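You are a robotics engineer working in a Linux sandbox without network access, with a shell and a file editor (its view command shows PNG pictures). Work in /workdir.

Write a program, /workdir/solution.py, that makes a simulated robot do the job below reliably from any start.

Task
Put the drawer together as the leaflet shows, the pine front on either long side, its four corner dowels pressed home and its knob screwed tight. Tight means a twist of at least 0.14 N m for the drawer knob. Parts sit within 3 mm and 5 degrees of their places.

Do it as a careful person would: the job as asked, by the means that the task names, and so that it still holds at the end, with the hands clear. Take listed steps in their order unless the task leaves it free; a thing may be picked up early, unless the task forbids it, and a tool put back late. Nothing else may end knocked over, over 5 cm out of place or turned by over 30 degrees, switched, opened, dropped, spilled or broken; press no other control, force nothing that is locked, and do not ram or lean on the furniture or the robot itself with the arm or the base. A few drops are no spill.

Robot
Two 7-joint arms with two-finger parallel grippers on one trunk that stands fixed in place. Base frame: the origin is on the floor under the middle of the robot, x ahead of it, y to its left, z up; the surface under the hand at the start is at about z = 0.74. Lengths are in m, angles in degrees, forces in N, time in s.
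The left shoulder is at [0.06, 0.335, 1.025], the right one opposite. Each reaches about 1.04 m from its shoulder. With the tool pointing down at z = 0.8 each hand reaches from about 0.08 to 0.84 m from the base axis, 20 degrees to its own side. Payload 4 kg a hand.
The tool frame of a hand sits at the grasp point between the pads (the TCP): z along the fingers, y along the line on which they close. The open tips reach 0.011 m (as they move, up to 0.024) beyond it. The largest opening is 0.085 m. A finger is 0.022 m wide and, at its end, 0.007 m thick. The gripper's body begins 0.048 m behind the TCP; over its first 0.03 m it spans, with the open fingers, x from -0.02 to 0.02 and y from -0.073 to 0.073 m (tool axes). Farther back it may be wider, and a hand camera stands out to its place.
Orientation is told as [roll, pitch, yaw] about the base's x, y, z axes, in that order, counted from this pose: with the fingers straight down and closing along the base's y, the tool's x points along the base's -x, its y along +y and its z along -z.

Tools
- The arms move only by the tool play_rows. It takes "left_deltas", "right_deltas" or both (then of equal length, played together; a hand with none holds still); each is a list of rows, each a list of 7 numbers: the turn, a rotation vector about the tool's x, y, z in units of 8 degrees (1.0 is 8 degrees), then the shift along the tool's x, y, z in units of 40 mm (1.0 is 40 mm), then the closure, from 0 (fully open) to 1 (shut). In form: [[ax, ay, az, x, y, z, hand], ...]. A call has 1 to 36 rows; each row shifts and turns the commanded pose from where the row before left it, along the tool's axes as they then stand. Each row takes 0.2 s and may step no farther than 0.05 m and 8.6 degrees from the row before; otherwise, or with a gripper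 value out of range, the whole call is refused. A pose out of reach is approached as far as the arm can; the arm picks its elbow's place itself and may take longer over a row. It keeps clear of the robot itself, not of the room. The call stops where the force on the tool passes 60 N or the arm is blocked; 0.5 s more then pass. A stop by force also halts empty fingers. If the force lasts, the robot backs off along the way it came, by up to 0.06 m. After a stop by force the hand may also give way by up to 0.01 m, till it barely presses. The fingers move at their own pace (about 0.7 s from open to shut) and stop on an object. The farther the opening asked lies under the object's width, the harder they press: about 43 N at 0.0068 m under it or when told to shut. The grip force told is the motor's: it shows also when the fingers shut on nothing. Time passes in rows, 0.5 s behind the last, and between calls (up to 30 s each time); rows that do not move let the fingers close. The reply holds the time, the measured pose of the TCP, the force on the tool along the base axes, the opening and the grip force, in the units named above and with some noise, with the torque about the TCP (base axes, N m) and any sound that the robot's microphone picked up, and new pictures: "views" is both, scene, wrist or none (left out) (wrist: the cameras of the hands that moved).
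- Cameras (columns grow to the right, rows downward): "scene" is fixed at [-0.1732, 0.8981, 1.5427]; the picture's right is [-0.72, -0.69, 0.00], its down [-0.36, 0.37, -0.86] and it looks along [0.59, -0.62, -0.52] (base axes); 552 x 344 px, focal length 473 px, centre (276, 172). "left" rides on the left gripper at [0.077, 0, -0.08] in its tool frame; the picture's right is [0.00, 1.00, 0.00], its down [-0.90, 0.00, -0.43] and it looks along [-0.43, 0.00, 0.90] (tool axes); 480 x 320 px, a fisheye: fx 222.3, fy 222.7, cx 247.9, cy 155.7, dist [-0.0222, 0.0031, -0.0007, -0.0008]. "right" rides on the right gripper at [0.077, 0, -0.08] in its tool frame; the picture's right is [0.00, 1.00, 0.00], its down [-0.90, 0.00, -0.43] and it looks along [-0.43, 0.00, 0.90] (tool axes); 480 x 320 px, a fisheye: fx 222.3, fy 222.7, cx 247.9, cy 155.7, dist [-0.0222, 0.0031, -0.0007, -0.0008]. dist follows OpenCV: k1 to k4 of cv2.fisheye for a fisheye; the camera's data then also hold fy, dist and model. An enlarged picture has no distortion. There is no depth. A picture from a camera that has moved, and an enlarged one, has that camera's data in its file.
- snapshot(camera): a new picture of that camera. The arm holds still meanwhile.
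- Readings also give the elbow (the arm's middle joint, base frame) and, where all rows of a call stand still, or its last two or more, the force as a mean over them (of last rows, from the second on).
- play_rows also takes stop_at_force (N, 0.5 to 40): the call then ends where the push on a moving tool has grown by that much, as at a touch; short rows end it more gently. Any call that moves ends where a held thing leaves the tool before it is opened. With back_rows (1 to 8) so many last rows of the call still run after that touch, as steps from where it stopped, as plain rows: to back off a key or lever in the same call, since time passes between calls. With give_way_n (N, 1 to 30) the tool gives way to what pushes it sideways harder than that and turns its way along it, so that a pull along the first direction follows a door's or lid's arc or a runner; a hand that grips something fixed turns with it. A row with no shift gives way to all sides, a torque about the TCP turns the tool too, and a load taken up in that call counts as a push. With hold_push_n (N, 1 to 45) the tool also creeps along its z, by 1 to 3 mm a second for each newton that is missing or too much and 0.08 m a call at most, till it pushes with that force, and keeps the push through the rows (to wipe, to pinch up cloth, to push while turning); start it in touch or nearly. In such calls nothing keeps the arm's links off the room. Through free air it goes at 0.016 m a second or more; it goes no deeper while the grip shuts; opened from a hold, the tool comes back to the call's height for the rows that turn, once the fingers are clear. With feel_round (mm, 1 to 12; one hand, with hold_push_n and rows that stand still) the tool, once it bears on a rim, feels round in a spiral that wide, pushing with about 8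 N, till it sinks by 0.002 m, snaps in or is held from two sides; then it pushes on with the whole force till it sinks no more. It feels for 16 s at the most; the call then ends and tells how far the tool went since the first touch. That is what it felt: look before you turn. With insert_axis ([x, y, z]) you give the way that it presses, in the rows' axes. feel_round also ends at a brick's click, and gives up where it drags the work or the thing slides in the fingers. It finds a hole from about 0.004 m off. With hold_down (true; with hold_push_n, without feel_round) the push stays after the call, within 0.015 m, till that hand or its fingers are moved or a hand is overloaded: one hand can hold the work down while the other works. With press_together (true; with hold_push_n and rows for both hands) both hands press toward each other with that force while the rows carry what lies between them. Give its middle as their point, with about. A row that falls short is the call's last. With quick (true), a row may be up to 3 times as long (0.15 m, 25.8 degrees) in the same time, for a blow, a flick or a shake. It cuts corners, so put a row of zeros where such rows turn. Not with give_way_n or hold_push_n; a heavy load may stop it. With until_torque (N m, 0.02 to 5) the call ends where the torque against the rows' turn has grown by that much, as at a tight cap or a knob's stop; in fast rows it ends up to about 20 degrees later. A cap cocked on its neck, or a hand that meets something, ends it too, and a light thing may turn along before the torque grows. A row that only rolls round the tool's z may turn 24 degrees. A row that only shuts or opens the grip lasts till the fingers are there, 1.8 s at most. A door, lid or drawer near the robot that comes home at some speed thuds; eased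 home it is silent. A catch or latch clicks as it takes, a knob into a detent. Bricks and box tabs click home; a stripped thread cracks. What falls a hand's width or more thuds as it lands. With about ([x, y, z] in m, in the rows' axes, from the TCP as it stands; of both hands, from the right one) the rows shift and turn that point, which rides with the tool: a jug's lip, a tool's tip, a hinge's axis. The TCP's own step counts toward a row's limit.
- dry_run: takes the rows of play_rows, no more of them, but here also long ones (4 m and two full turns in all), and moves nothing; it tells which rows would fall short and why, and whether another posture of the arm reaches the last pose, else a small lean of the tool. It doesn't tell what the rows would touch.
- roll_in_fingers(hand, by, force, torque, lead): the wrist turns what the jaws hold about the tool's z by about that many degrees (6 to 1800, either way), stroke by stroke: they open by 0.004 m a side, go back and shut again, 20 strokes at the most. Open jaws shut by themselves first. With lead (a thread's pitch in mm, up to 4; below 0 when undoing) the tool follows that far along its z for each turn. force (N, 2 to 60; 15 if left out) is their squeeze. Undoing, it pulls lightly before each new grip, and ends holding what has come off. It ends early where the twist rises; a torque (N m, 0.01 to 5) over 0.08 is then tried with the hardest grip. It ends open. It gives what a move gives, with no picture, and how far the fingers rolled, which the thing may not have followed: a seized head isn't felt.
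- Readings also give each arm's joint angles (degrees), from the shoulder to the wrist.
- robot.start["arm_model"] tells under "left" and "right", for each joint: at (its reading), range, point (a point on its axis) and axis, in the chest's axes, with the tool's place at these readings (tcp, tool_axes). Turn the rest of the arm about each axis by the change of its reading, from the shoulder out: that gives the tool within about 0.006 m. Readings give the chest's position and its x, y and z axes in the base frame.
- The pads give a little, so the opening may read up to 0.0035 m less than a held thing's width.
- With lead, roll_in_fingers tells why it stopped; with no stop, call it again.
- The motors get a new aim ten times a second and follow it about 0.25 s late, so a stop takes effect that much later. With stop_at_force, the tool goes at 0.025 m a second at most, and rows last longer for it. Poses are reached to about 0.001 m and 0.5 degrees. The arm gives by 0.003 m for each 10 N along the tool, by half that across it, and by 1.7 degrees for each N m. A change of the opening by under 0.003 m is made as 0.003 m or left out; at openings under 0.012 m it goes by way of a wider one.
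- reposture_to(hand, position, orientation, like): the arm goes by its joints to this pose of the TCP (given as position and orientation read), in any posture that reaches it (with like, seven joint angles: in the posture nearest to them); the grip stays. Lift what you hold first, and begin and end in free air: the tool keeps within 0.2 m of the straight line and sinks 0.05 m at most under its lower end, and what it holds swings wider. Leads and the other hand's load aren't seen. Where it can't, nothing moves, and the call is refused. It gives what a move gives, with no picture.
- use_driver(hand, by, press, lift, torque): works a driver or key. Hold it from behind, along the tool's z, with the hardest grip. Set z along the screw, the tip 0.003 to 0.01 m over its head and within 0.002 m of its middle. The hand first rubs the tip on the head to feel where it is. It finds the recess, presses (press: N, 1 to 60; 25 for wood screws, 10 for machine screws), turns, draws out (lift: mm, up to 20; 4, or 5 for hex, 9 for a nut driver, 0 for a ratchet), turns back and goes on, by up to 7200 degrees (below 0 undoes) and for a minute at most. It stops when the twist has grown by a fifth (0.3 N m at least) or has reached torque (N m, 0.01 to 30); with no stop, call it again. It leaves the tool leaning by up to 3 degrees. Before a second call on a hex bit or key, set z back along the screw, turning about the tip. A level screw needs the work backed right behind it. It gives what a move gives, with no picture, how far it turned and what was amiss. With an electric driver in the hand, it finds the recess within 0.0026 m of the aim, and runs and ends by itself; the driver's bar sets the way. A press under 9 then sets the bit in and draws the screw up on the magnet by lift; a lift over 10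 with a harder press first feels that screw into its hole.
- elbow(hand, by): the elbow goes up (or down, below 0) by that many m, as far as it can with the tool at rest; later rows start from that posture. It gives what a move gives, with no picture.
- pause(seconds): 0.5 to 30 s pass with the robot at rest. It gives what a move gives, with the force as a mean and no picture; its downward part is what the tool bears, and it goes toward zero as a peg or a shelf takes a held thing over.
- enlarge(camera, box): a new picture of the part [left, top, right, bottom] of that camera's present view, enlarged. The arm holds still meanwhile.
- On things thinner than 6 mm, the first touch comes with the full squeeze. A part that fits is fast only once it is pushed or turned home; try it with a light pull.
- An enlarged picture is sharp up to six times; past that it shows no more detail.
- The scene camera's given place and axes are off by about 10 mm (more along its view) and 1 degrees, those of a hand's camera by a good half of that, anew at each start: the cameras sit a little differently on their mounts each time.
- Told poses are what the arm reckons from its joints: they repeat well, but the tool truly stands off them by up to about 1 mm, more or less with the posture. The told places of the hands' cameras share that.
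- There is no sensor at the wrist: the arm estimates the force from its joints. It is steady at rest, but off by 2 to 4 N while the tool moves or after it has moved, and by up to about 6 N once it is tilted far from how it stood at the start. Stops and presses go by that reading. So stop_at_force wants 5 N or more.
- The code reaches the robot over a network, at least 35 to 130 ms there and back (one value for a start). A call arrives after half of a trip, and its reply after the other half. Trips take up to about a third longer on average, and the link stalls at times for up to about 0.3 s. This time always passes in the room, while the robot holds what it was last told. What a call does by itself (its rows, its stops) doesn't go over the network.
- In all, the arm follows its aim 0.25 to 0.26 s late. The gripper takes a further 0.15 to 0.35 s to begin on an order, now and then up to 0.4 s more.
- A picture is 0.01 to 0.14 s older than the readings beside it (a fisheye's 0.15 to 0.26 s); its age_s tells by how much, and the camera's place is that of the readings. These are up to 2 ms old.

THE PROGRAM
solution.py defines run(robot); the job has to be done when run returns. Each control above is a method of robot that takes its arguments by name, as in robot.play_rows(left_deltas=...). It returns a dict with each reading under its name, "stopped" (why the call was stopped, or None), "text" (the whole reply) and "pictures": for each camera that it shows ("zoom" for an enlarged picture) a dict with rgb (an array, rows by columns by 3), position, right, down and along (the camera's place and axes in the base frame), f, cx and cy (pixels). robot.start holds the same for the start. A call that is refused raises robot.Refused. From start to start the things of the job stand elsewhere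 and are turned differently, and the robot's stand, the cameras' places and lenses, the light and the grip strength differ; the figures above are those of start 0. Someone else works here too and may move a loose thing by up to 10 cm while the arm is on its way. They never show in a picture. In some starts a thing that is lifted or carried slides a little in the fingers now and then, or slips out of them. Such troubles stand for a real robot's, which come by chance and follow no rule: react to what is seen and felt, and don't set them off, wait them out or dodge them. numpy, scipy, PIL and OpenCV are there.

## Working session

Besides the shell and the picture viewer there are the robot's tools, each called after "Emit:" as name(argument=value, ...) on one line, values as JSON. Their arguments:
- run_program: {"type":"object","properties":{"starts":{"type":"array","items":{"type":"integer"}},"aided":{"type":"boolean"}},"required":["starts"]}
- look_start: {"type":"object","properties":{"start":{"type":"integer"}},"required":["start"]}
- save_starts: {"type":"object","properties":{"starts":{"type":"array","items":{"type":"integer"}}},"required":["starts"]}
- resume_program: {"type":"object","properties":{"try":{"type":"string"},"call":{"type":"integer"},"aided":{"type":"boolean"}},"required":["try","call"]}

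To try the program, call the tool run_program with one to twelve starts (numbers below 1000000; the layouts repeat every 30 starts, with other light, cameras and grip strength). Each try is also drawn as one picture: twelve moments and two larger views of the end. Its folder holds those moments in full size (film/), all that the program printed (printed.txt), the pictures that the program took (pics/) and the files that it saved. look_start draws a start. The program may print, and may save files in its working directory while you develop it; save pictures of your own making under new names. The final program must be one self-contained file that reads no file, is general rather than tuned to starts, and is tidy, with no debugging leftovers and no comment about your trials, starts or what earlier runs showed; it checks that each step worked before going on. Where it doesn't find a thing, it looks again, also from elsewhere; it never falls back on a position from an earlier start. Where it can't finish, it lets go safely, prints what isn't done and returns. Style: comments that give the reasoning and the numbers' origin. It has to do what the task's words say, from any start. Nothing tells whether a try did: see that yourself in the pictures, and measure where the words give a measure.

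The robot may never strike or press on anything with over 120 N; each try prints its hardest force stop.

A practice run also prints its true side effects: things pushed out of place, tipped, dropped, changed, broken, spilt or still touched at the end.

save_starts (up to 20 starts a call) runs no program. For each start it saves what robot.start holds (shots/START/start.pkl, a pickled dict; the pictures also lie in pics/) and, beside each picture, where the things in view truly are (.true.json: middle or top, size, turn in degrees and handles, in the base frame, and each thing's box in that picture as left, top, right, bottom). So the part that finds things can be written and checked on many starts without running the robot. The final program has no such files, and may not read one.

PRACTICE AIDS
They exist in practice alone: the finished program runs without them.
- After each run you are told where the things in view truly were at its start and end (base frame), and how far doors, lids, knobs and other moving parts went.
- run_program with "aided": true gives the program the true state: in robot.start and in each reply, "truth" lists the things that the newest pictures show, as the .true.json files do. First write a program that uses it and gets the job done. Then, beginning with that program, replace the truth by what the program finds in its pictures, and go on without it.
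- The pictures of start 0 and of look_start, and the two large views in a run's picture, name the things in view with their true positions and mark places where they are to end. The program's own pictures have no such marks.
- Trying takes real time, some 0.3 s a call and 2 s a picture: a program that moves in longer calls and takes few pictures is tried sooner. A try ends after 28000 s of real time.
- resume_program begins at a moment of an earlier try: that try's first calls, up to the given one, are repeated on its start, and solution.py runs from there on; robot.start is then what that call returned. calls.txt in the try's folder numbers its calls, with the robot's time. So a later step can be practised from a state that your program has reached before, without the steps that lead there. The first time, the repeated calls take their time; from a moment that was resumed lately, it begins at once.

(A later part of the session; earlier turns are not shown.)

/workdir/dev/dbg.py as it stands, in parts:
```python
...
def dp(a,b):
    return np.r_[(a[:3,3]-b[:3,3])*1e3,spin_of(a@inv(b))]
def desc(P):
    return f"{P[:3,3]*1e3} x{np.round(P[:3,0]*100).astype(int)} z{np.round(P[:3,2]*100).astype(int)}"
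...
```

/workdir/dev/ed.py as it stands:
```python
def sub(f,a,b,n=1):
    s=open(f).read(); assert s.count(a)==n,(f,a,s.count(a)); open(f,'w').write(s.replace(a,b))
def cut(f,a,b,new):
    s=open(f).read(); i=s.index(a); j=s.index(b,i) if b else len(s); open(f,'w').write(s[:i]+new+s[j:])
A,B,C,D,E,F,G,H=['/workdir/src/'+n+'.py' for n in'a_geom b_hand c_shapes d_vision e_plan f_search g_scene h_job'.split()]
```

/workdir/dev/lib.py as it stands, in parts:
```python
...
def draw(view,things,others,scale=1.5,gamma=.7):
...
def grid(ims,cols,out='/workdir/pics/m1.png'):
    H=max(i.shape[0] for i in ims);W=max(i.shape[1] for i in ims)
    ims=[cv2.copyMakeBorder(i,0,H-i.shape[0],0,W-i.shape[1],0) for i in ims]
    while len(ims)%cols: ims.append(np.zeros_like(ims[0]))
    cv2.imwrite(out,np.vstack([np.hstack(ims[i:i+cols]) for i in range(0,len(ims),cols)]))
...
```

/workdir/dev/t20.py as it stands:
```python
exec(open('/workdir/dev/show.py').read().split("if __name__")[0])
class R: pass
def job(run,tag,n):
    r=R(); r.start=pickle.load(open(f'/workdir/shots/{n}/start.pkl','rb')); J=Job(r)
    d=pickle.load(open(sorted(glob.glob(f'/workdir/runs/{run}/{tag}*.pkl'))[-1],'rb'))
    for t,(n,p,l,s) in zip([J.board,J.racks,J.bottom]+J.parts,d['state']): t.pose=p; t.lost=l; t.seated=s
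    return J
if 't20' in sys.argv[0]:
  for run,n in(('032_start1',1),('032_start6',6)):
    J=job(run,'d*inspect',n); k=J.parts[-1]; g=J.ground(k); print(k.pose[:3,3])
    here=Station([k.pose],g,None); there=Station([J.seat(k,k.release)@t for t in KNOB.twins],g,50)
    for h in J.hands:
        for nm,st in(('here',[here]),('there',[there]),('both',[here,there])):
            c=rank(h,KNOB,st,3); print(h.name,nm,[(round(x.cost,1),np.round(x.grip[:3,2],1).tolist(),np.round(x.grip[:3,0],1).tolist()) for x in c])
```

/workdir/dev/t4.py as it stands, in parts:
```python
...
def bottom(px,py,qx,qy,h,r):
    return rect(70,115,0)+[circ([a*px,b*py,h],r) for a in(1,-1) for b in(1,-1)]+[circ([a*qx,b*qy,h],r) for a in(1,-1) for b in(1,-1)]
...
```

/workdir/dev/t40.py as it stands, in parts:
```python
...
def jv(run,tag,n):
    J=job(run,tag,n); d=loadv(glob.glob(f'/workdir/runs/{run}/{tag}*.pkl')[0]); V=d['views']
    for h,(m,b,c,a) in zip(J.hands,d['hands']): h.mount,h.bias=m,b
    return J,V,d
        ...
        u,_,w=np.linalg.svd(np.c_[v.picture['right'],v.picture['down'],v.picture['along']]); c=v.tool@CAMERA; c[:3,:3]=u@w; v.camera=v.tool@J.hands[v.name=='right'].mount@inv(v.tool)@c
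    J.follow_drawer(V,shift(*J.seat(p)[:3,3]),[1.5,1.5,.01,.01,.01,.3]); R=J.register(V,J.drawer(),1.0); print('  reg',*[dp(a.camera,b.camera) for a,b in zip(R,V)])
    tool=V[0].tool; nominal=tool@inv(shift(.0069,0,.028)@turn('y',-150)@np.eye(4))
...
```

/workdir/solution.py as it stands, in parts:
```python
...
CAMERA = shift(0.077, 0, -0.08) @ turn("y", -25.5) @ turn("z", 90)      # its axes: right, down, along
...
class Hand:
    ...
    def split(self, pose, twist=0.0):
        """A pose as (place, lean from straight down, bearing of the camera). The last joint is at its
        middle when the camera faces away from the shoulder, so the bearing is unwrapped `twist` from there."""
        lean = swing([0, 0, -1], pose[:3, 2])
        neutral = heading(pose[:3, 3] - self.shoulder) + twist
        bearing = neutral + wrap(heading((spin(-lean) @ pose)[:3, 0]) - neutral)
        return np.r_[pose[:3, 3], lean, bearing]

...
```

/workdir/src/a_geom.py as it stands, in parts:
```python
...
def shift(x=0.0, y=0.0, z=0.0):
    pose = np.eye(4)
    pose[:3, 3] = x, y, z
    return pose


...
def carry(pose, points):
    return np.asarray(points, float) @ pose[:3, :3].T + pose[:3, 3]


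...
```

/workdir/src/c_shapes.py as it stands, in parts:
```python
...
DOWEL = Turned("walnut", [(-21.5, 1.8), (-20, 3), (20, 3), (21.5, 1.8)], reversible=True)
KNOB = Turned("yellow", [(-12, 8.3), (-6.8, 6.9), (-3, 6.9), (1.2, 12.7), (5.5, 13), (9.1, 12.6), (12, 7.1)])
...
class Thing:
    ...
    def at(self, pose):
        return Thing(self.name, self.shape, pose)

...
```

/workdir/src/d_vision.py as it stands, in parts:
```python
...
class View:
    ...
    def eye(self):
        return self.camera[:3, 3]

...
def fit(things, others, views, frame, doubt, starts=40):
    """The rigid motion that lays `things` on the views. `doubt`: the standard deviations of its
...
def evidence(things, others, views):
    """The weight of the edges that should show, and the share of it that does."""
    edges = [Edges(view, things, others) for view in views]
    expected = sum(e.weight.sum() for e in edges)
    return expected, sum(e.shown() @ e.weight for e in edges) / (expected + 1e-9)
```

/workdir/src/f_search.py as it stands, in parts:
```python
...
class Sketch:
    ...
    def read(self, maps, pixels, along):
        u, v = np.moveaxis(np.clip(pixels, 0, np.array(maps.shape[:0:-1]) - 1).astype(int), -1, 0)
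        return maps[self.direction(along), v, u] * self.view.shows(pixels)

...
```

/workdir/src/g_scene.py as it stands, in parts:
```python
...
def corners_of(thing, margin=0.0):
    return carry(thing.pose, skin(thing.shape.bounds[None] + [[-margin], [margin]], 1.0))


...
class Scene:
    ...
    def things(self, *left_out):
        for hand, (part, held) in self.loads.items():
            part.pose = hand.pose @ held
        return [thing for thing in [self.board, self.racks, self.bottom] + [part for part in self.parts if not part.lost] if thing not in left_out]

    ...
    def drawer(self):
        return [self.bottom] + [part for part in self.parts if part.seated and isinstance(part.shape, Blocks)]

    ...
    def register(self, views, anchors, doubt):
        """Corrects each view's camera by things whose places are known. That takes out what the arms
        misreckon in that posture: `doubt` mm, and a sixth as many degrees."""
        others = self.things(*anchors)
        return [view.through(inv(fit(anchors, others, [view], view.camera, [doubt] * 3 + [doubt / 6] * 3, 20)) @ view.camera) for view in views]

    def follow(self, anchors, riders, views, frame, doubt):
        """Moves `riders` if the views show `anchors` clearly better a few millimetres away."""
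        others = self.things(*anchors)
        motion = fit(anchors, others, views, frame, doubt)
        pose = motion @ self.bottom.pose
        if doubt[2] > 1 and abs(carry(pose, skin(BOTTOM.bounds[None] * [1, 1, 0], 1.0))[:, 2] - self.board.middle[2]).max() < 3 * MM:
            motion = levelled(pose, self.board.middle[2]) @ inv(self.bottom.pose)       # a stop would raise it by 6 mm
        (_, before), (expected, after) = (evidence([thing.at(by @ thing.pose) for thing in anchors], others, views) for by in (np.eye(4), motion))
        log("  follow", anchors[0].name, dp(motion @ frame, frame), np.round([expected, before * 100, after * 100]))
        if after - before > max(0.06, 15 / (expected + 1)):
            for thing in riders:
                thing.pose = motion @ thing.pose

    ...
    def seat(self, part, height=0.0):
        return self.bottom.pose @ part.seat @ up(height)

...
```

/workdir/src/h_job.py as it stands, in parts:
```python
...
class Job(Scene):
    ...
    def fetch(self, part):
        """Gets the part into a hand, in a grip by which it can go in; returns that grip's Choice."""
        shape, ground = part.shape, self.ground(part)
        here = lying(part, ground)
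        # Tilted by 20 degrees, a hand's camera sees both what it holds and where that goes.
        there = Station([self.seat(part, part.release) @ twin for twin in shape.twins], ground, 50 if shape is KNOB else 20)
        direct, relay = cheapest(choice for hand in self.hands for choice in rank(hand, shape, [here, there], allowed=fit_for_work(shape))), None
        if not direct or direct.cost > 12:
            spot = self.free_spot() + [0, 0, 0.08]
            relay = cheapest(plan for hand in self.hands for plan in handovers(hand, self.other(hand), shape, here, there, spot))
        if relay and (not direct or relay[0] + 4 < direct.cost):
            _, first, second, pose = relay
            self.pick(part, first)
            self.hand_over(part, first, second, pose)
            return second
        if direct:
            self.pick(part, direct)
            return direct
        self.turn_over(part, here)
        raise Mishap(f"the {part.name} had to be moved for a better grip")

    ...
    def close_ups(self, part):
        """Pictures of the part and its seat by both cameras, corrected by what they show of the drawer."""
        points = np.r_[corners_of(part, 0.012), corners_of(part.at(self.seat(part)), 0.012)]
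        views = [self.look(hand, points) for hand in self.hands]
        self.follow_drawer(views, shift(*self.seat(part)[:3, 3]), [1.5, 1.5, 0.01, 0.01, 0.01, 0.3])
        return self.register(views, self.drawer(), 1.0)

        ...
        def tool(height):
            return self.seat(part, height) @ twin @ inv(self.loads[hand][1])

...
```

View /workdir/pics/m1.png

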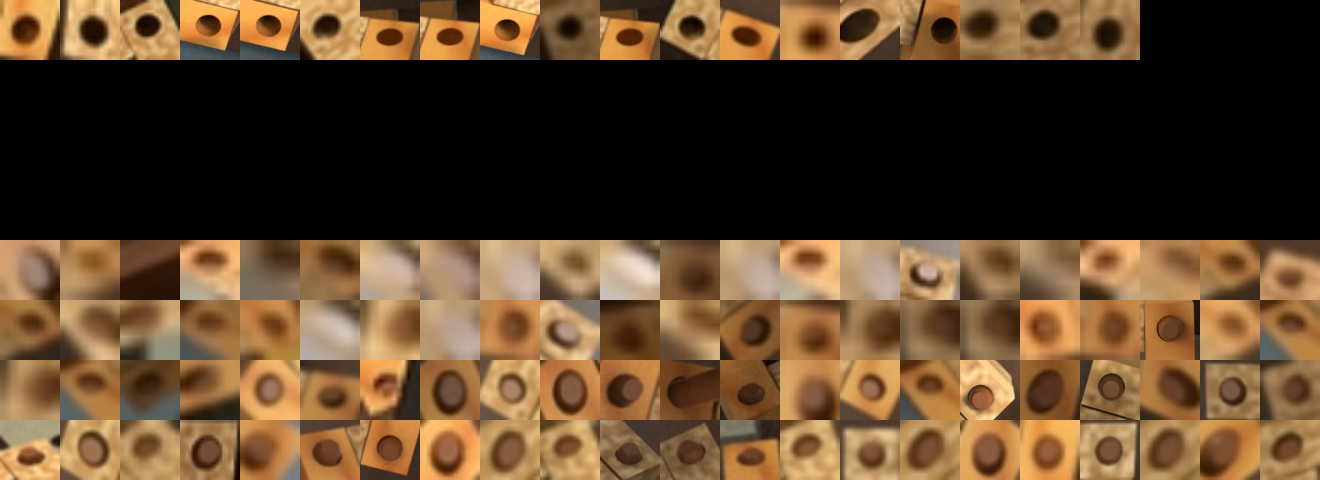

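```bash
cd /workdir && cat > dev/t41.py <<'EOF'
exec(open('/workdir/dev/t40.py').read().split("if 't40'")[0])
def raw(J,V):
    for v in V:
        u,_,w=np.linalg.svd(np.c_[v.picture['right'],v.picture['down'],v.picture['along']]); c=v.tool@CAMERA; c[:3,:3]=u@w; v.camera=v.tool@J.hands[v.name=='right'].mount@inv(v.tool)@c
    return V
if 't41' in sys.argv[0]:
  ims=[]
  for tag in ('d023','d041'):
    J,V,d=jv('041_start45',tag,15); raw(J,V); print(desc(J.bottom.pose) if 0 else dp(J.bottom.pose,shift(.615,-.09,.764)),[ (dp(inv(CAMERA)@h.mount@CAMERA,np.eye(4)),h.bias*1e3) for h in J.hands])
    ims+=[draw(v,J.drawer(),J.things(*J.drawer()),.8,.85) for v in V]
    for v in V:
        for dt in(1,3):
            r=J.register([v],J.drawer(),dt)[0]; c=J.seat(J.parts[4 if tag=='d023' else 5])[:3,3]; print(tag,v.name,dt,dp(r.camera,v.camera),'target',(carry(v.camera@inv(r.camera),c)-c)*1e3,np.round(evidence(J.drawer(),J.things(*J.drawer()),[r]),2))
        ims.append(draw(r,J.drawer(),J.things(*J.drawer()),.8,.85))
  grid(ims,4)
EOF
python3 dev/t41.py; grep -n "register" runs/041_start45/log.txt | sed -n '1,12p' | cut -c1-120 >/dev/null; awk '/INSTALL right side/{f=1} /INSTALL dowel 1/{f=0} f' runs/041_start45/log.txt | grep -v "register\|flips\|watch" | cut -c1-160
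```

```text
[ 3.36 -0.01 -0.12 -0.01 -0.    0.58] [(array([ 1.66, -3.24,  2.23, -0.11, -0.21,  0.14]), array([-0.72,  0.24, -0.16])), (array([-0.98,  0.77, -0.49,  0.11, -0.31, -0.56]), array([ 0.72, -0.24,  0.16]))]
d023 left 1 [ 0.45 -1.06 -0.06 -0.04 -0.05  0.13] target [-0.56  1.21  0.08] [24.75  0.51]
d023 left 3 [ 1.06 -1.19  0.08 -0.01  0.02  0.21] target [-0.92  1.26 -0.08] [24.77  0.48]
d023 right 1 [ 0.39 -1.55  0.33 -0.32 -0.12 -0.07] target [-1.03  3.13 -0.14] [154.68   0.27]
d023 right 3 [ 5.64 -3.69 -0.41 -0.17 -0.11  0.33] target [-5.58  3.53  0.39] [153.91   0.7 ]
[ 3.36 -0.01 -0.12 -0.01 -0.    0.58] [(array([ 1.66, -3.24,  2.23, -0.11, -0.21,  0.14]), array([-0.72,  0.24, -0.16])), (array([-0.98,  0.77, -0.49,  0.11, -0.31, -0.56]), array([ 0.72, -0.24,  0.16]))]
d041 left 1 [ 1.48 -1.27 -0.72  0.08  0.01 -0.06] target [-1.29  1.1   0.98] [56.63  0.85]
d041 left 3 [ 2.59 -2.05 -0.72  0.2   0.17 -0.09] target [-1.72  1.55  1.69] [56.64  0.88]
d041 right 1 [ 0.48 -0.36  0.15 -0.02 -0.06 -0.04] target [-0.66  0.42 -0.15] [8.79 0.4 ]
d041 right 3 [ 2.39 -0.31 -0.01 -0.03 -0.1   0.08] target [-2.76  0.43  0.03] [9.84 0.67]
[60 166s 98r] INSTALL right side [750.5 178.4 782. ] x[100   1   0] z[  0   0 100]
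[60 166s 99r]  pick cost 4.7 w12 [7. 7.] grip [-16.1   0.   27.8] x[87  0 50] z[ 50   0 -87] | left [734.4 178.2 809.8] lean[  0.4 -30.1] b1 left [ 603.4 -199.2
[62 173s 103r]   confirm right side  [ 0.1 -0.5  0.2  0.1 -0.1  0. ] [52. 92.] 
[66 180s 107r]   grasp 12.0 [1.  0.1 2.2]
[72 190s 118r]   sight [-1.8  0.5 -0.4 -0.5  0.7  0.1] [57. 58.] rel seat [-2.8  0.5 24.1] d002_sight
[76 192s 121r]   sight [-0.9 -0.3 -0.8  0.7 -0.2  0.4] [53. 57.] rel seat [-1.1 -0.2 15.3] d003_sight
[78 196s 126r]    stop left stopped in row 6 (left hand): the force on the tool changed by as much as w F [1.4 0.4 3.6] w 12.0
[80 196s 128r]   sight [ 0.8  0.1  0.3  0.  -0.3 -0.3] [53. 56.] rel seat [ 1.  -1.  10.4] d004_sight
[81 213s 164r]     the left tool went since the first touch: [0.0001, -0.0025, -0.0001]
[82 215s 166r]    stop left stopped in row 4 (left hand): the force on the tool changed by as much as w F [0.2 0.2 2. ] w 12.0
[84 215s 168r]   sight [-0.1 -0.1 -1.   0.6 -0.8 -0. ] [52. 60.] rel seat [-0.8 -3.8 11.1] d005_sight
[89 218s 173r]   sight [ 4.6 -0.   3.4  0.1  0.6 -0. ] [57. 57.] rel seat [ 5.   0.7 13.9] d006_sight
[92 220s 175r]   sight [-4.5 -0.1 -1.6  1.  -0.   0.3] [54. 58.] rel seat [-4.6  0.9 13.7] d007_sight
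[95 222s 177r]   sight [ 4.3 -0.1  1.4 -0.9  0.3 -0. ] [57. 62.] rel seat [ 4.5  0.3 15.4] d008_sight
[99 224s 180r]   sight [ 0.1  0.3  0.3 -0.3 -0.  -0.1] [55. 71.] rel seat [ 0.3 -0.1 15.3] d009_sight
[104 232s 187r]   let go [-0.  -0.2  0.8] [ 0.2 -0.1  5. ]
[108 235s 191r]   inspect 0.1 [-0.1 -0.4  0.1  0.1  0.1  0.2] [77.74, 0.63] d010_inspect
[108 235s 191r] INSTALL left side [750.  226.4 782. ] x[-100   -1    0] z[  0  -1 100]
[108 235s 191r]  pick cost 0.3 w12 [7. 7.] grip [ 6.8  0.  25.4] x[-97   0  26] z[-26   0 -97] | left [743.1 226.2 807.3] lean[  0.4 -15.2] b1 left [610.4  18.9
[110 239s 193r]   confirm left side  [ 0.2 -0.8  0.3 -0.1 -0.2 -0. ] [55. 89.] 
[116 248s 199r]   grasp 12.0 [0.1 0.7 1.3]
[122 260s 209r]   sight [ 2.   0.3  0.6  0.3 -0.   0.2] [89. 84.] rel seat [ 1.2  0.1 26.1] d011_sight
[127 264s 214r]   sight [-0.1 -0.   0.2 -0.1  0.1  0.1] [88. 86.] rel seat [-0.3  0.  14.8] d012_sight
[132 272s 222r]   let go [0.2 0.4 0.1] [1.  0.5 3.2]
[136 275s 226r]   inspect 0.3 [-0.  -0.   0.2 -0.1 -0.1 -0. ] [111.73, 0.75] d013_inspect
[136 275s 226r] INSTALL back [ 675.7 -329.3  782.2] x[100   1   0] z[  0   0 100]
[136 275s 227r]  pick cost 0.9 w12 [7. 7.] grip [-6.9  0.  25.6] x[97  0 26] z[ 26   0 -97] | right [ 668.8 -329.4  807.8] lean[  0.1 -15. ] b1 right [682.4 -96
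[138 282s 232r]   confirm back  [ 0.2 -0.3  1.5  1.   0.   0. ] [72. 82.] 
[141 287s 236r]   grasp 12.0 [-0.2  0.   1.4]
[147 301s 252r]   sight [-4.8  1.8 -0.2 -0.1 -0.2 -0.5] [120.  79.] rel seat [ 2.2 -4.8 38.5] d014_sight
[152 306s 258r]   sight [ 0.   0.3  0.2  0.1  0.1 -0. ] [122.  81.] rel seat [ 0.6  0.8 28.4] d015_sight
[157 314s 267r]   let go [0.2 0.2 0.4] [-0.4 -0.2  2. ]
[161 317s 270r]   inspect 0.5 [ 0.6 -0.2  0.3 -0.1 -0.8 -0.2] [120.67, 0.85] d016_inspect
[161 317s 270r] INSTALL front [ 676.3 -399.4  773.1] x[100   1   0] z[ -1 100  -2]
[161 317s 272r]  pick cost 0.9 w48 [7.] grip [-70.3 -15.1   0. ] x[ 97 -26   0] z[26 97  0] | right [ 606.  -399.8  788.1] lean[ -0.8 -15.1] b1
[163 323s 275r]   confirm front  [1.7 0.1 0.6 0.2 0.2 0. ] [61. 85.] 
[167 330s 281r]   grasp 48.0 [-2.5  4.6  2.3]
[168 331s 283r]  handover cost 0.4 grip [-0.2  0.  31.5] x[97  0 26] z[ 26   0 -97] | right [378.1 -93.5 909. ] lean[41.6  7.8] b-28 left [444.4 -70.5 874.2] le
[174 345s 300r]   sight [-4.7 -0.1 -1.7  0.6 -0.5 -0.7] [109.  90.] rel seat [-130.6    0.2   72.6] d017_sight
[177 346s 302r]   sight [-0.3  0.   0.1  0.3  0.   0.1] [110.  88.] rel seat [-131.     0.2   72.6] d018_sight
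[181 353s 309r]   grasp 12.0 [-2.2 -1.1  1.4]
[188 370s 331r]   sight [-0.7 -2.3  0.8  0.5 -0.3 -0.3] [106.  85.] rel seat [ 2.6 -0.2 39.6] d019_sight
[194 375s 339r]   sight [ 1.   0.1 -0.4  0.1  0.   0.1] [98. 82.] rel seat [ 0.3 -0.5 29.3] d020_sight
[199 384s 351r]    stop left stopped in row 15 (left hand): the force on the tool changed by as much as  F [ 0.1 -1.4  1.9] w 12.0
[201 384s 352r]   sight [-0.5 -0.7 -0.1  0.1 -2.3  0. ] [97. 76.] rel seat [0.3 0.  3.1] d021_sight
[202 395s 378r]    stop left stopped in row 2 (left hand): it sank and bears again, or is held from two  F [-0.3 -0.4  3.3] w 12.0
[202 395s 378r]     the left tool went since the first touch: [-0.0025, 0.0015, -0.0022]
[203 396s 380r]   let go [-0.9  1.  -0.2] [-0.4 -1.2  4.1]
[207 399s 385r]   inspect -0.3 [-0.5  0.4 -0.4 -0.1  0.3 -0. ] [136.05, 0.65] d022_inspect
```

View /workdir/pics/m1.png

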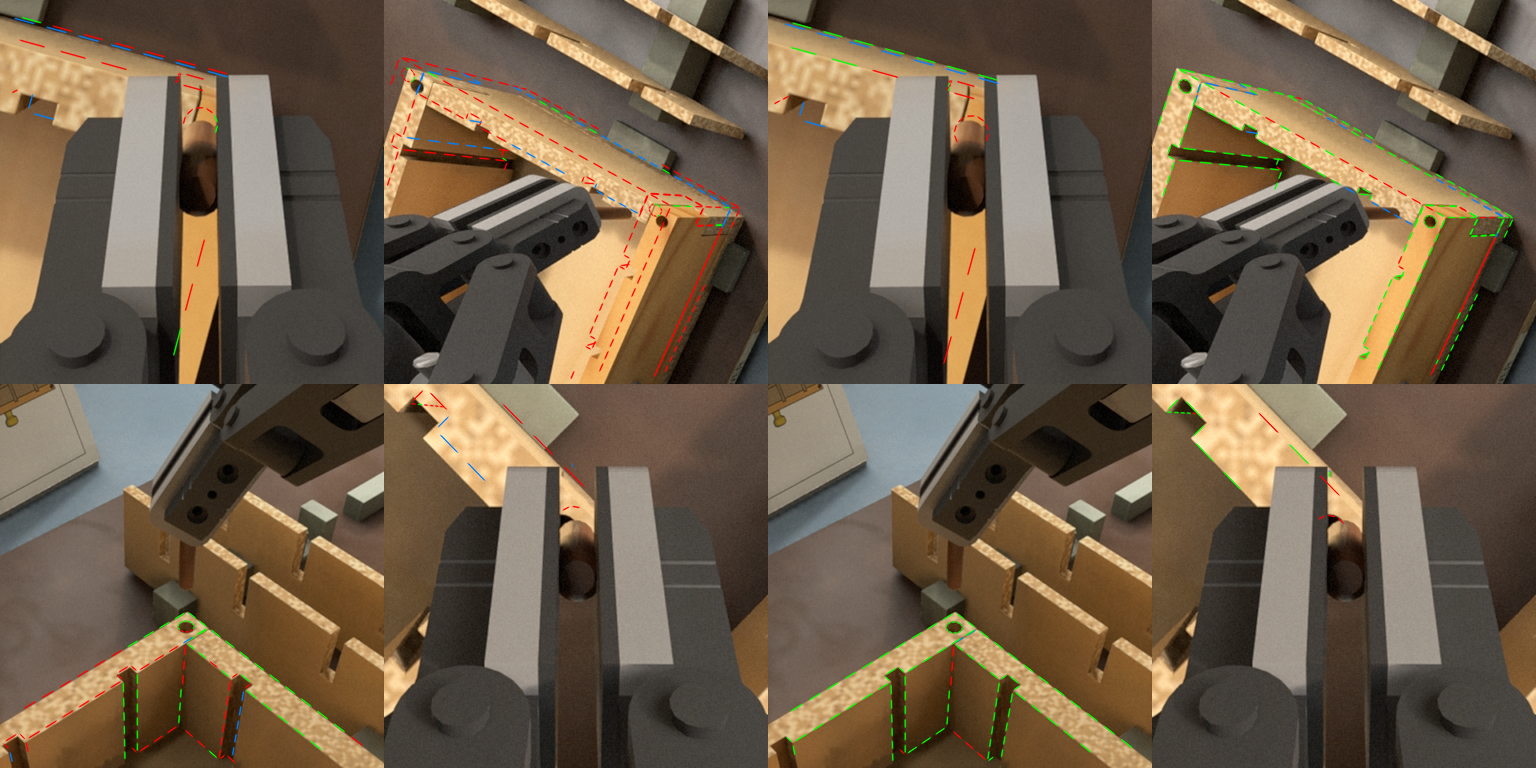

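```bash
cd /workdir && cat > /tmp/e.py <<'EOF'
exec(open('/workdir/dev/ed.py').read())
sub(H,'[1.5, 1.5, 0.01, 0.01, 0.01, 0.3])','[3, 3, 0.01, 0.01, 0.01, 0.4])')
sub(G,'motion = fit(anchors, others, views, frame, doubt)','motion = fit(anchors, others, views, frame, doubt, 80)')
sub(H,'points = np.r_[corners_of(part, 0.012), corners_of(part.at(self.seat(part)), 0.012)]','points = np.r_[corners_of(part, 0.012), corners_of(part.at(self.seat(part)), 0.022 if isinstance(part.shape, Turned) else 0.012)]')
sub(H,'''        # Tilted by 20 degrees, a hand's camera sees both what it holds and where that goes.
''','''        # At these tilts a hand's camera sees both what it holds and where that goes.
''')
sub(H,'ground, 50 if shape is KNOB else 20)','ground, {KNOB: 50, DOWEL: 0}.get(shape, 20))')
sub('/workdir/dev/t40.py','[1.5,1.5,.01,.01,.01,.3]); R=J','[3,3,.01,.01,.01,.4]); RV=J')
s=open('/workdir/dev/t40.py').read().replace('zip(R,V)','zip(RV,V)').replace('O,R,','O,RV,').replace('O,R)','O,RV)').replace('v in R]','v in RV]'); open('/workdir/dev/t40.py','w').write(s)
EOF
python3 /tmp/e.py; python3 dev/t40.py | tail -20
```

```text
  follow bottom [-5.31  3.77 -0.    0.    0.   -0.41] [179.  12.  66.]
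  reg [-0.42  2.14 -0.07  0.08  0.05  0.01] [-0.13  0.33 -0.08 -0.05 -0.04 -0.02]
d023 [-1.54 -0.28 -1.05 -0.17 -0.01 -0.1 ] [20.08  0.72] tip [[5.0, -1.5, 35.5], [5.1, -1.4, 78.5]]
d023 [-1.71 -0.07 -0.97  1.09  0.52  0.16] [19.1   0.72] tip [[5.3, -1.5, 35.3], [4.4, -1.3, 78.3]]
  follow bottom [-5.33  3.76 -0.    0.    0.   -0.42] [172.  11.  63.]
  reg [ 0.01  2.02  0.49  0.07  0.   -0.01] [-0.18  0.19 -0.18 -0.03 -0.05 -0.01]
d024 [-1.71 -0.68 -0.63 -0.33 -0.5  -0.19] [16.99  0.79] tip [[5.5, -2.8, 22.3], [5.6, -2.6, 65.3]]
d024 [-1.76 -0.25 -0.95  0.33  0.1   0.05] [17.54  0.61] tip [[5.4, -2.9, 22.5], [4.8, -2.3, 65.5]]
  follow bottom [-5.26  3.65 -0.    0.    0.   -0.37] [143.  10.  63.]
  reg [-0.03  1.04 -0.03  0.12  0.01 -0.01] [-0.3   0.26 -0.09 -0.05 -0.07 -0.01]
d025 [-1.19 -0.41 -0.85 -0.24 -0.84 -0.14] [19.23  0.71] tip [[4.8, -4.0, 29.9], [5.1, -5.9, 72.9]]
d025 [-1.21 -0.42 -0.83 -0.27 -0.83 -0.04] [19.24  0.7 ] tip [[4.8, -4.0, 29.9], [5.1, -5.9, 72.9]]
  follow bottom [-4.35  3.19 -0.    0.   -0.   -0.02] [137.  10.  58.]
  reg [ 0.08  0.79  0.34  0.14 -0.02  0.11] [-0.03  0.36  1.01 -0.12  0.07 -0.  ]
d028 [-2.02 -0.5  -1.72 -0.2  -1.49 -0.11] [18.26  0.68] tip [[5.5, -3.7, 29.7], [5.7, -6.2, 72.6]]
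d028 [-1.99 -0.48 -1.72 -0.32 -1.69 -0.05] [18.26  0.68] tip [[5.4, -3.7, 29.7], [5.7, -6.3, 72.7]]
  follow bottom [-4.31  3.54 -0.    0.   -0.   -0.14] [128.  10.  54.]
  reg [-0.46  0.15  0.18  0.1   0.05 -0.01] [ 0.42 -0.18  0.36  0.04  0.12 -0.01]
d033 [-0.53  1.11 -3.5   0.08 -1.02  0.04] [14.66  0.65] tip [[3.5, -7.0, 26.1], [5.1, -14.1, 68.4]]
d033 [ 3.93  0.67 -1.3  -0.68  1.83 -0.1 ] [16.74  0.44] tip [[5.2, -12.8, 25.5], [6.7, -17.7, 68.2]]
```

```bash
cd /workdir && ls && wc -l src/*.py && cat mk.sh && cat src/a_geom.py src/b_hand.py
```

```text
dev
mk.sh
pics
runs
shots
solution.py
src
start0
summ.py
summ2.py
    72 src/a_geom.py
   156 src/b_hand.py
   182 src/c_shapes.py
   183 src/d_vision.py
   342 src/e_plan.py
   224 src/f_search.py
   358 src/g_scene.py
   469 src/h_job.py
  1986 total
#!/bin/bash
cd /workdir; cat src/*.py "$@" > solution.py; python3 -c "exec(open('solution.py').read().replace(\"open('log.txt','w')\",'None'))"
import itertools
from collections import namedtuple
from copy import copy
from functools import cached_property, lru_cache

import cv2
import numpy as np
from numpy.linalg import inv, norm
from scipy.ndimage import gaussian_filter1d
from scipy.optimize import least_squares
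from scipy.spatial.transform import Rotation

MM = 0.001


# ---------------------------------------------------------------- poses (4 x 4 matrices, metres)

def shift(x=0.0, y=0.0, z=0.0):
    pose = np.eye(4)
    pose[:3, 3] = x, y, z
    return pose


def spin(vector):
    """The turn by a rotation vector in degrees."""
    pose = np.eye(4)
    pose[:3, :3] = Rotation.from_rotvec(np.radians(vector)).as_matrix()
    return pose


def turn(axis, degrees):
    return spin(np.eye(3)["xyz".index(axis)] * degrees)


def spin_of(pose):
    return np.degrees(Rotation.from_matrix(pose[:3, :3]).as_rotvec())


def up(height):
    return shift(z=height)


def carry(pose, points):
    return np.asarray(points, float) @ pose[:3, :3].T + pose[:3, 3]


def about(point, pose):
    """The motion `pose`, done about `point` instead of the origin."""
    return shift(*point) @ pose @ shift(*-np.asarray(point))


def unit(vectors):
    return vectors / (norm(vectors, axis=-1, keepdims=True) + 1e-12)


def swing(a, b):
    """Rotation vector (degrees) of the shortest turn from direction a to direction b."""
    axis = np.cross(a, b)
    return axis / (norm(axis) + 1e-12) * np.degrees(np.arctan2(norm(axis), np.dot(a, b)))


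def heading(vector):
    return np.degrees(np.arctan2(vector[1], vector[0]))


def wrap(degrees, period=360):
    return (degrees + period / 2) % period - period / 2


def aiming(point, bearing, tilt=0.0):
    """Tool at `point`, fingers down, its camera toward `bearing`; `tilt` raises the camera."""
    return shift(*point) @ turn("z", bearing) @ turn("x", 180) @ turn("y", tilt)


# ---------------------------------------------------------------- the arms

OPENING = 0.085     # largest opening of the jaws
UPPER_ARM, FOREARM, WRIST = 0.421, 0.314, 0.31     # shoulder - elbow - wrist - TCP, from the arm model
CAMERA = shift(0.077, 0, -0.08) @ turn("y", -25.5) @ turn("z", 90)      # its axes: right, down, along
SHORT_OF = "out of reach"       # a reply's words for a row that fell short, which ends the call
JOINT_ENDS = np.array([175, 126, 175, 145, 175, 117, 175])


class Hand:
    """One arm. `aim` mirrors the pose that the robot was last told, since rows are relative."""

    def __init__(self, robot, readings, name):
        self.robot, self.readings, self.name = robot, readings, name
        self.side = 1 if name == "left" else -1
        self.shoulder = np.array([0.06, 0.335 * self.side, 1.025])
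        self.mount = np.eye(4)      # the camera's true place on the hand, from its nominal one
        self.bias = np.zeros(3)     # what makes the two arms' reckonings agree
        self.failures = []          # tool poses that did not work
        self.aim = self.pose
        self.closure = 0.0
        self.heard = ""

    def call(self, control, **arguments):
        reply = getattr(self.robot, control)(**arguments)
        self.readings.update(reply)
        self.heard += " ".join(line for line in reply["text"].splitlines() if "heard" in line)
        return reply

    @property
    def pose(self):
        angles = Rotation.from_euler("xyz", self.readings[self.name + "_orientation"], degrees=True)
        return shift(*self.bias + self.readings[self.name + "_position"]) @ spin(np.degrees(angles.as_rotvec())) @ turn("y", 180)

    @property
    def width(self):
        return self.readings[self.name + "_width"]

    @property
    def force(self):
        return np.array(self.readings[self.name + "_wrist_force"])

    @property
    def moment(self):
        return np.array(self.readings[self.name + "_moment"])

    @property
    def joints(self):
        return np.array(self.readings[self.name + "_joint angles"])

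    @property
    def wound(self):
        """Whether a joint is near its end, or soon will be: the wrist bent backward, with the forearm turned over."""
        joints = self.joints
        return (abs(joints) > JOINT_ENDS - 8).any() or (joints[5] < -10 and abs(joints[4]) > 105)

    def limbs(self, poses):
        """The elbow and the wrist for tool poses, with the elbow as high as it goes."""
        wrist = poses[..., :3, 3] - WRIST * poses[..., :3, 2]
        arm, length = unit(wrist - self.shoulder), norm(wrist - self.shoulder, axis=-1, keepdims=True)
        along = (UPPER_ARM ** 2 - FOREARM ** 2 + length ** 2) / (2 * length)
        lift = unit(np.array([0, 0, 1]) - arm * arm[..., 2:]) * np.sqrt(np.maximum(UPPER_ARM ** 2 - along ** 2, 0))
        return self.shoulder + arm * along + lift, wrist

    def raise_elbow(self):
        """The arm lets its elbow drift sideways; the plans count on its being up."""
        if self.limbs(self.aim)[0][2] - self.readings[self.name + "_elbow"][2] > 0.035:
            self.call("elbow", hand=self.name, by=0.4)
            self.aim = self.pose

    def miss(self, goal):
        """How far the tool stands from `goal`: shift (m) and turn (degrees), base axes."""
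        pose = self.pose
        return pose[:3, 3] - goal[:3, 3], spin_of(pose @ inv(goal))

    def shunned(self, poses):
        """A cost for poses like those that failed, so that the next attempt is a different one."""
        return sum(3 * np.exp(-(((poses - failure) * [4, 4, 4, 60]) ** 2).sum((-1, -2))) for failure in self.failures)

    def rows(self, goals, step, degrees):
        """Rows through `goals`, and the aim after each. The robot rounds a row to 0.1 mm, so
        the same is done here and the remainder goes into the next row."""
        rows, aims = [], [self.aim]
        for start, goal in zip([self.aim, *goals], goals):
            way, twist = goal[:3, 3] - start[:3, 3], spin_of(inv(start) @ goal)
            count = int(max(1, np.ceil(max(norm(way) / step, norm(twist) / degrees) - 0.02)))
            for part in np.arange(1, count + 1) / count:
                delta = inv(aims[-1]) @ shift(*way * part) @ start @ spin(twist * part)
                move, rotate = np.round(delta[:3, 3], 4), np.round(spin_of(delta), 2)
                rows.append([*map(float, rotate / 8), *map(float, move / 0.04), self.closure])
                aims.append(aims[-1] @ shift(*move) @ spin(rotate))
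        return rows, aims

    def go(self, *goals, step=0.04, degrees=8, rest=0, width=None, **options):
        """Moves through `goals`, then stands for `rest` rows. Returns why it was stopped, or None."""
        if width is not None:
            self.closure = float(np.clip(1 - width / OPENING, 0, 1))
        rows, aims = self.rows([*goals, *[goals[-1]] * rest], step, degrees)
        for first in range(0, len(rows), 36):
            reply = self.call("play_rows", **{self.name + "_deltas": rows[first:first + 36]}, **options)
            stopped = reply["stopped"] or next((line for line in reply["text"].splitlines() if SHORT_OF in line), None)
            if stopped:
                self.aim = self.pose
                return stopped
        self.aim = aims[-1]
        return None

    def jaws(self, width):
        return self.go(self.aim, width=width)

    def settle(self, goal, within=0.4 * MM, tries=3):
        """Goes to `goal` in free air and works off what joint friction leaves (up to 1 mm)."""
        stopped = self.go(goal, rest=2)
        for _ in range(tries):
            off, twisted = self.miss(goal)
            if stopped or (abs(off).max() < within and abs(twisted).max() < 0.25):
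                break
            self.aim = self.aim @ inv(goal) @ self.pose
            stopped = self.go(goal, rest=2)
        return stopped

    def withdraw(self, height):
        """Goes straight up out of a contact, and takes the aim from where the tool then rests."""
        stopped = self.go(up(height) @ self.aim, step=0.02, rest=2)
        self.aim = self.pose
        return stopped

    def reposture(self, goal):
        """Goes to `goal` by the joints, into the posture with the elbow up and the wrist not flipped."""
        angles = Rotation.from_matrix((goal @ turn("y", 180))[:3, :3]).as_euler("xyz", degrees=True)
        outward = heading(goal[:3, 3] - self.shoulder)
        like = [-self.side * outward, 20, 0, 95, 0, 65, -self.side * (self.split(goal)[6] - outward)]
        self.call("reposture_to", hand=self.name, position=(goal[:3, 3] - self.bias).tolist(), orientation=angles.tolist(), like=like)
        self.aim = self.pose

    def split(self, pose, twist=0.0):
        """A pose as (place, lean from straight down, bearing of the camera). The last joint is at its
        middle when the camera faces away from the shoulder, so the bearing is unwrapped `twist` from there."""
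        lean = swing([0, 0, -1], pose[:3, 2])
        neutral = heading(pose[:3, 3] - self.shoulder) + twist
        bearing = neutral + wrap(heading((spin(-lean) @ pose)[:3, 0]) - neutral)
        return np.r_[pose[:3, 3], lean, bearing]

    def route(self, start, goal):
        """Poses from `start` to `goal` that turn the wrist the way round that its last joint allows."""
        a, b = self.split(start, np.clip(-self.side * self.joints[6], -25, 25)), self.split(goal)
        count = int(np.ceil(max(norm(b[:3] - a[:3]) / 0.04, (norm(b[3:6] - a[3:6]) + abs(b[6] - a[6])) / 8, 1)))
        steps = [a + (b - a) * part for part in np.arange(1, count + 1) / count]
        return [shift(*s[:3]) @ spin(s[3:6]) @ aiming([0, 0, 0], s[6]) for s in steps]

    def travel(self, goal, height=0.0, **options):
        """Rises to `height`, crosses over and comes down on `goal`."""
        start, end = (up(max(0.0, height - pose[2, 3])) @ pose for pose in (self.aim, goal))
        return self.go(start, *self.route(start, end), goal, **options)
```

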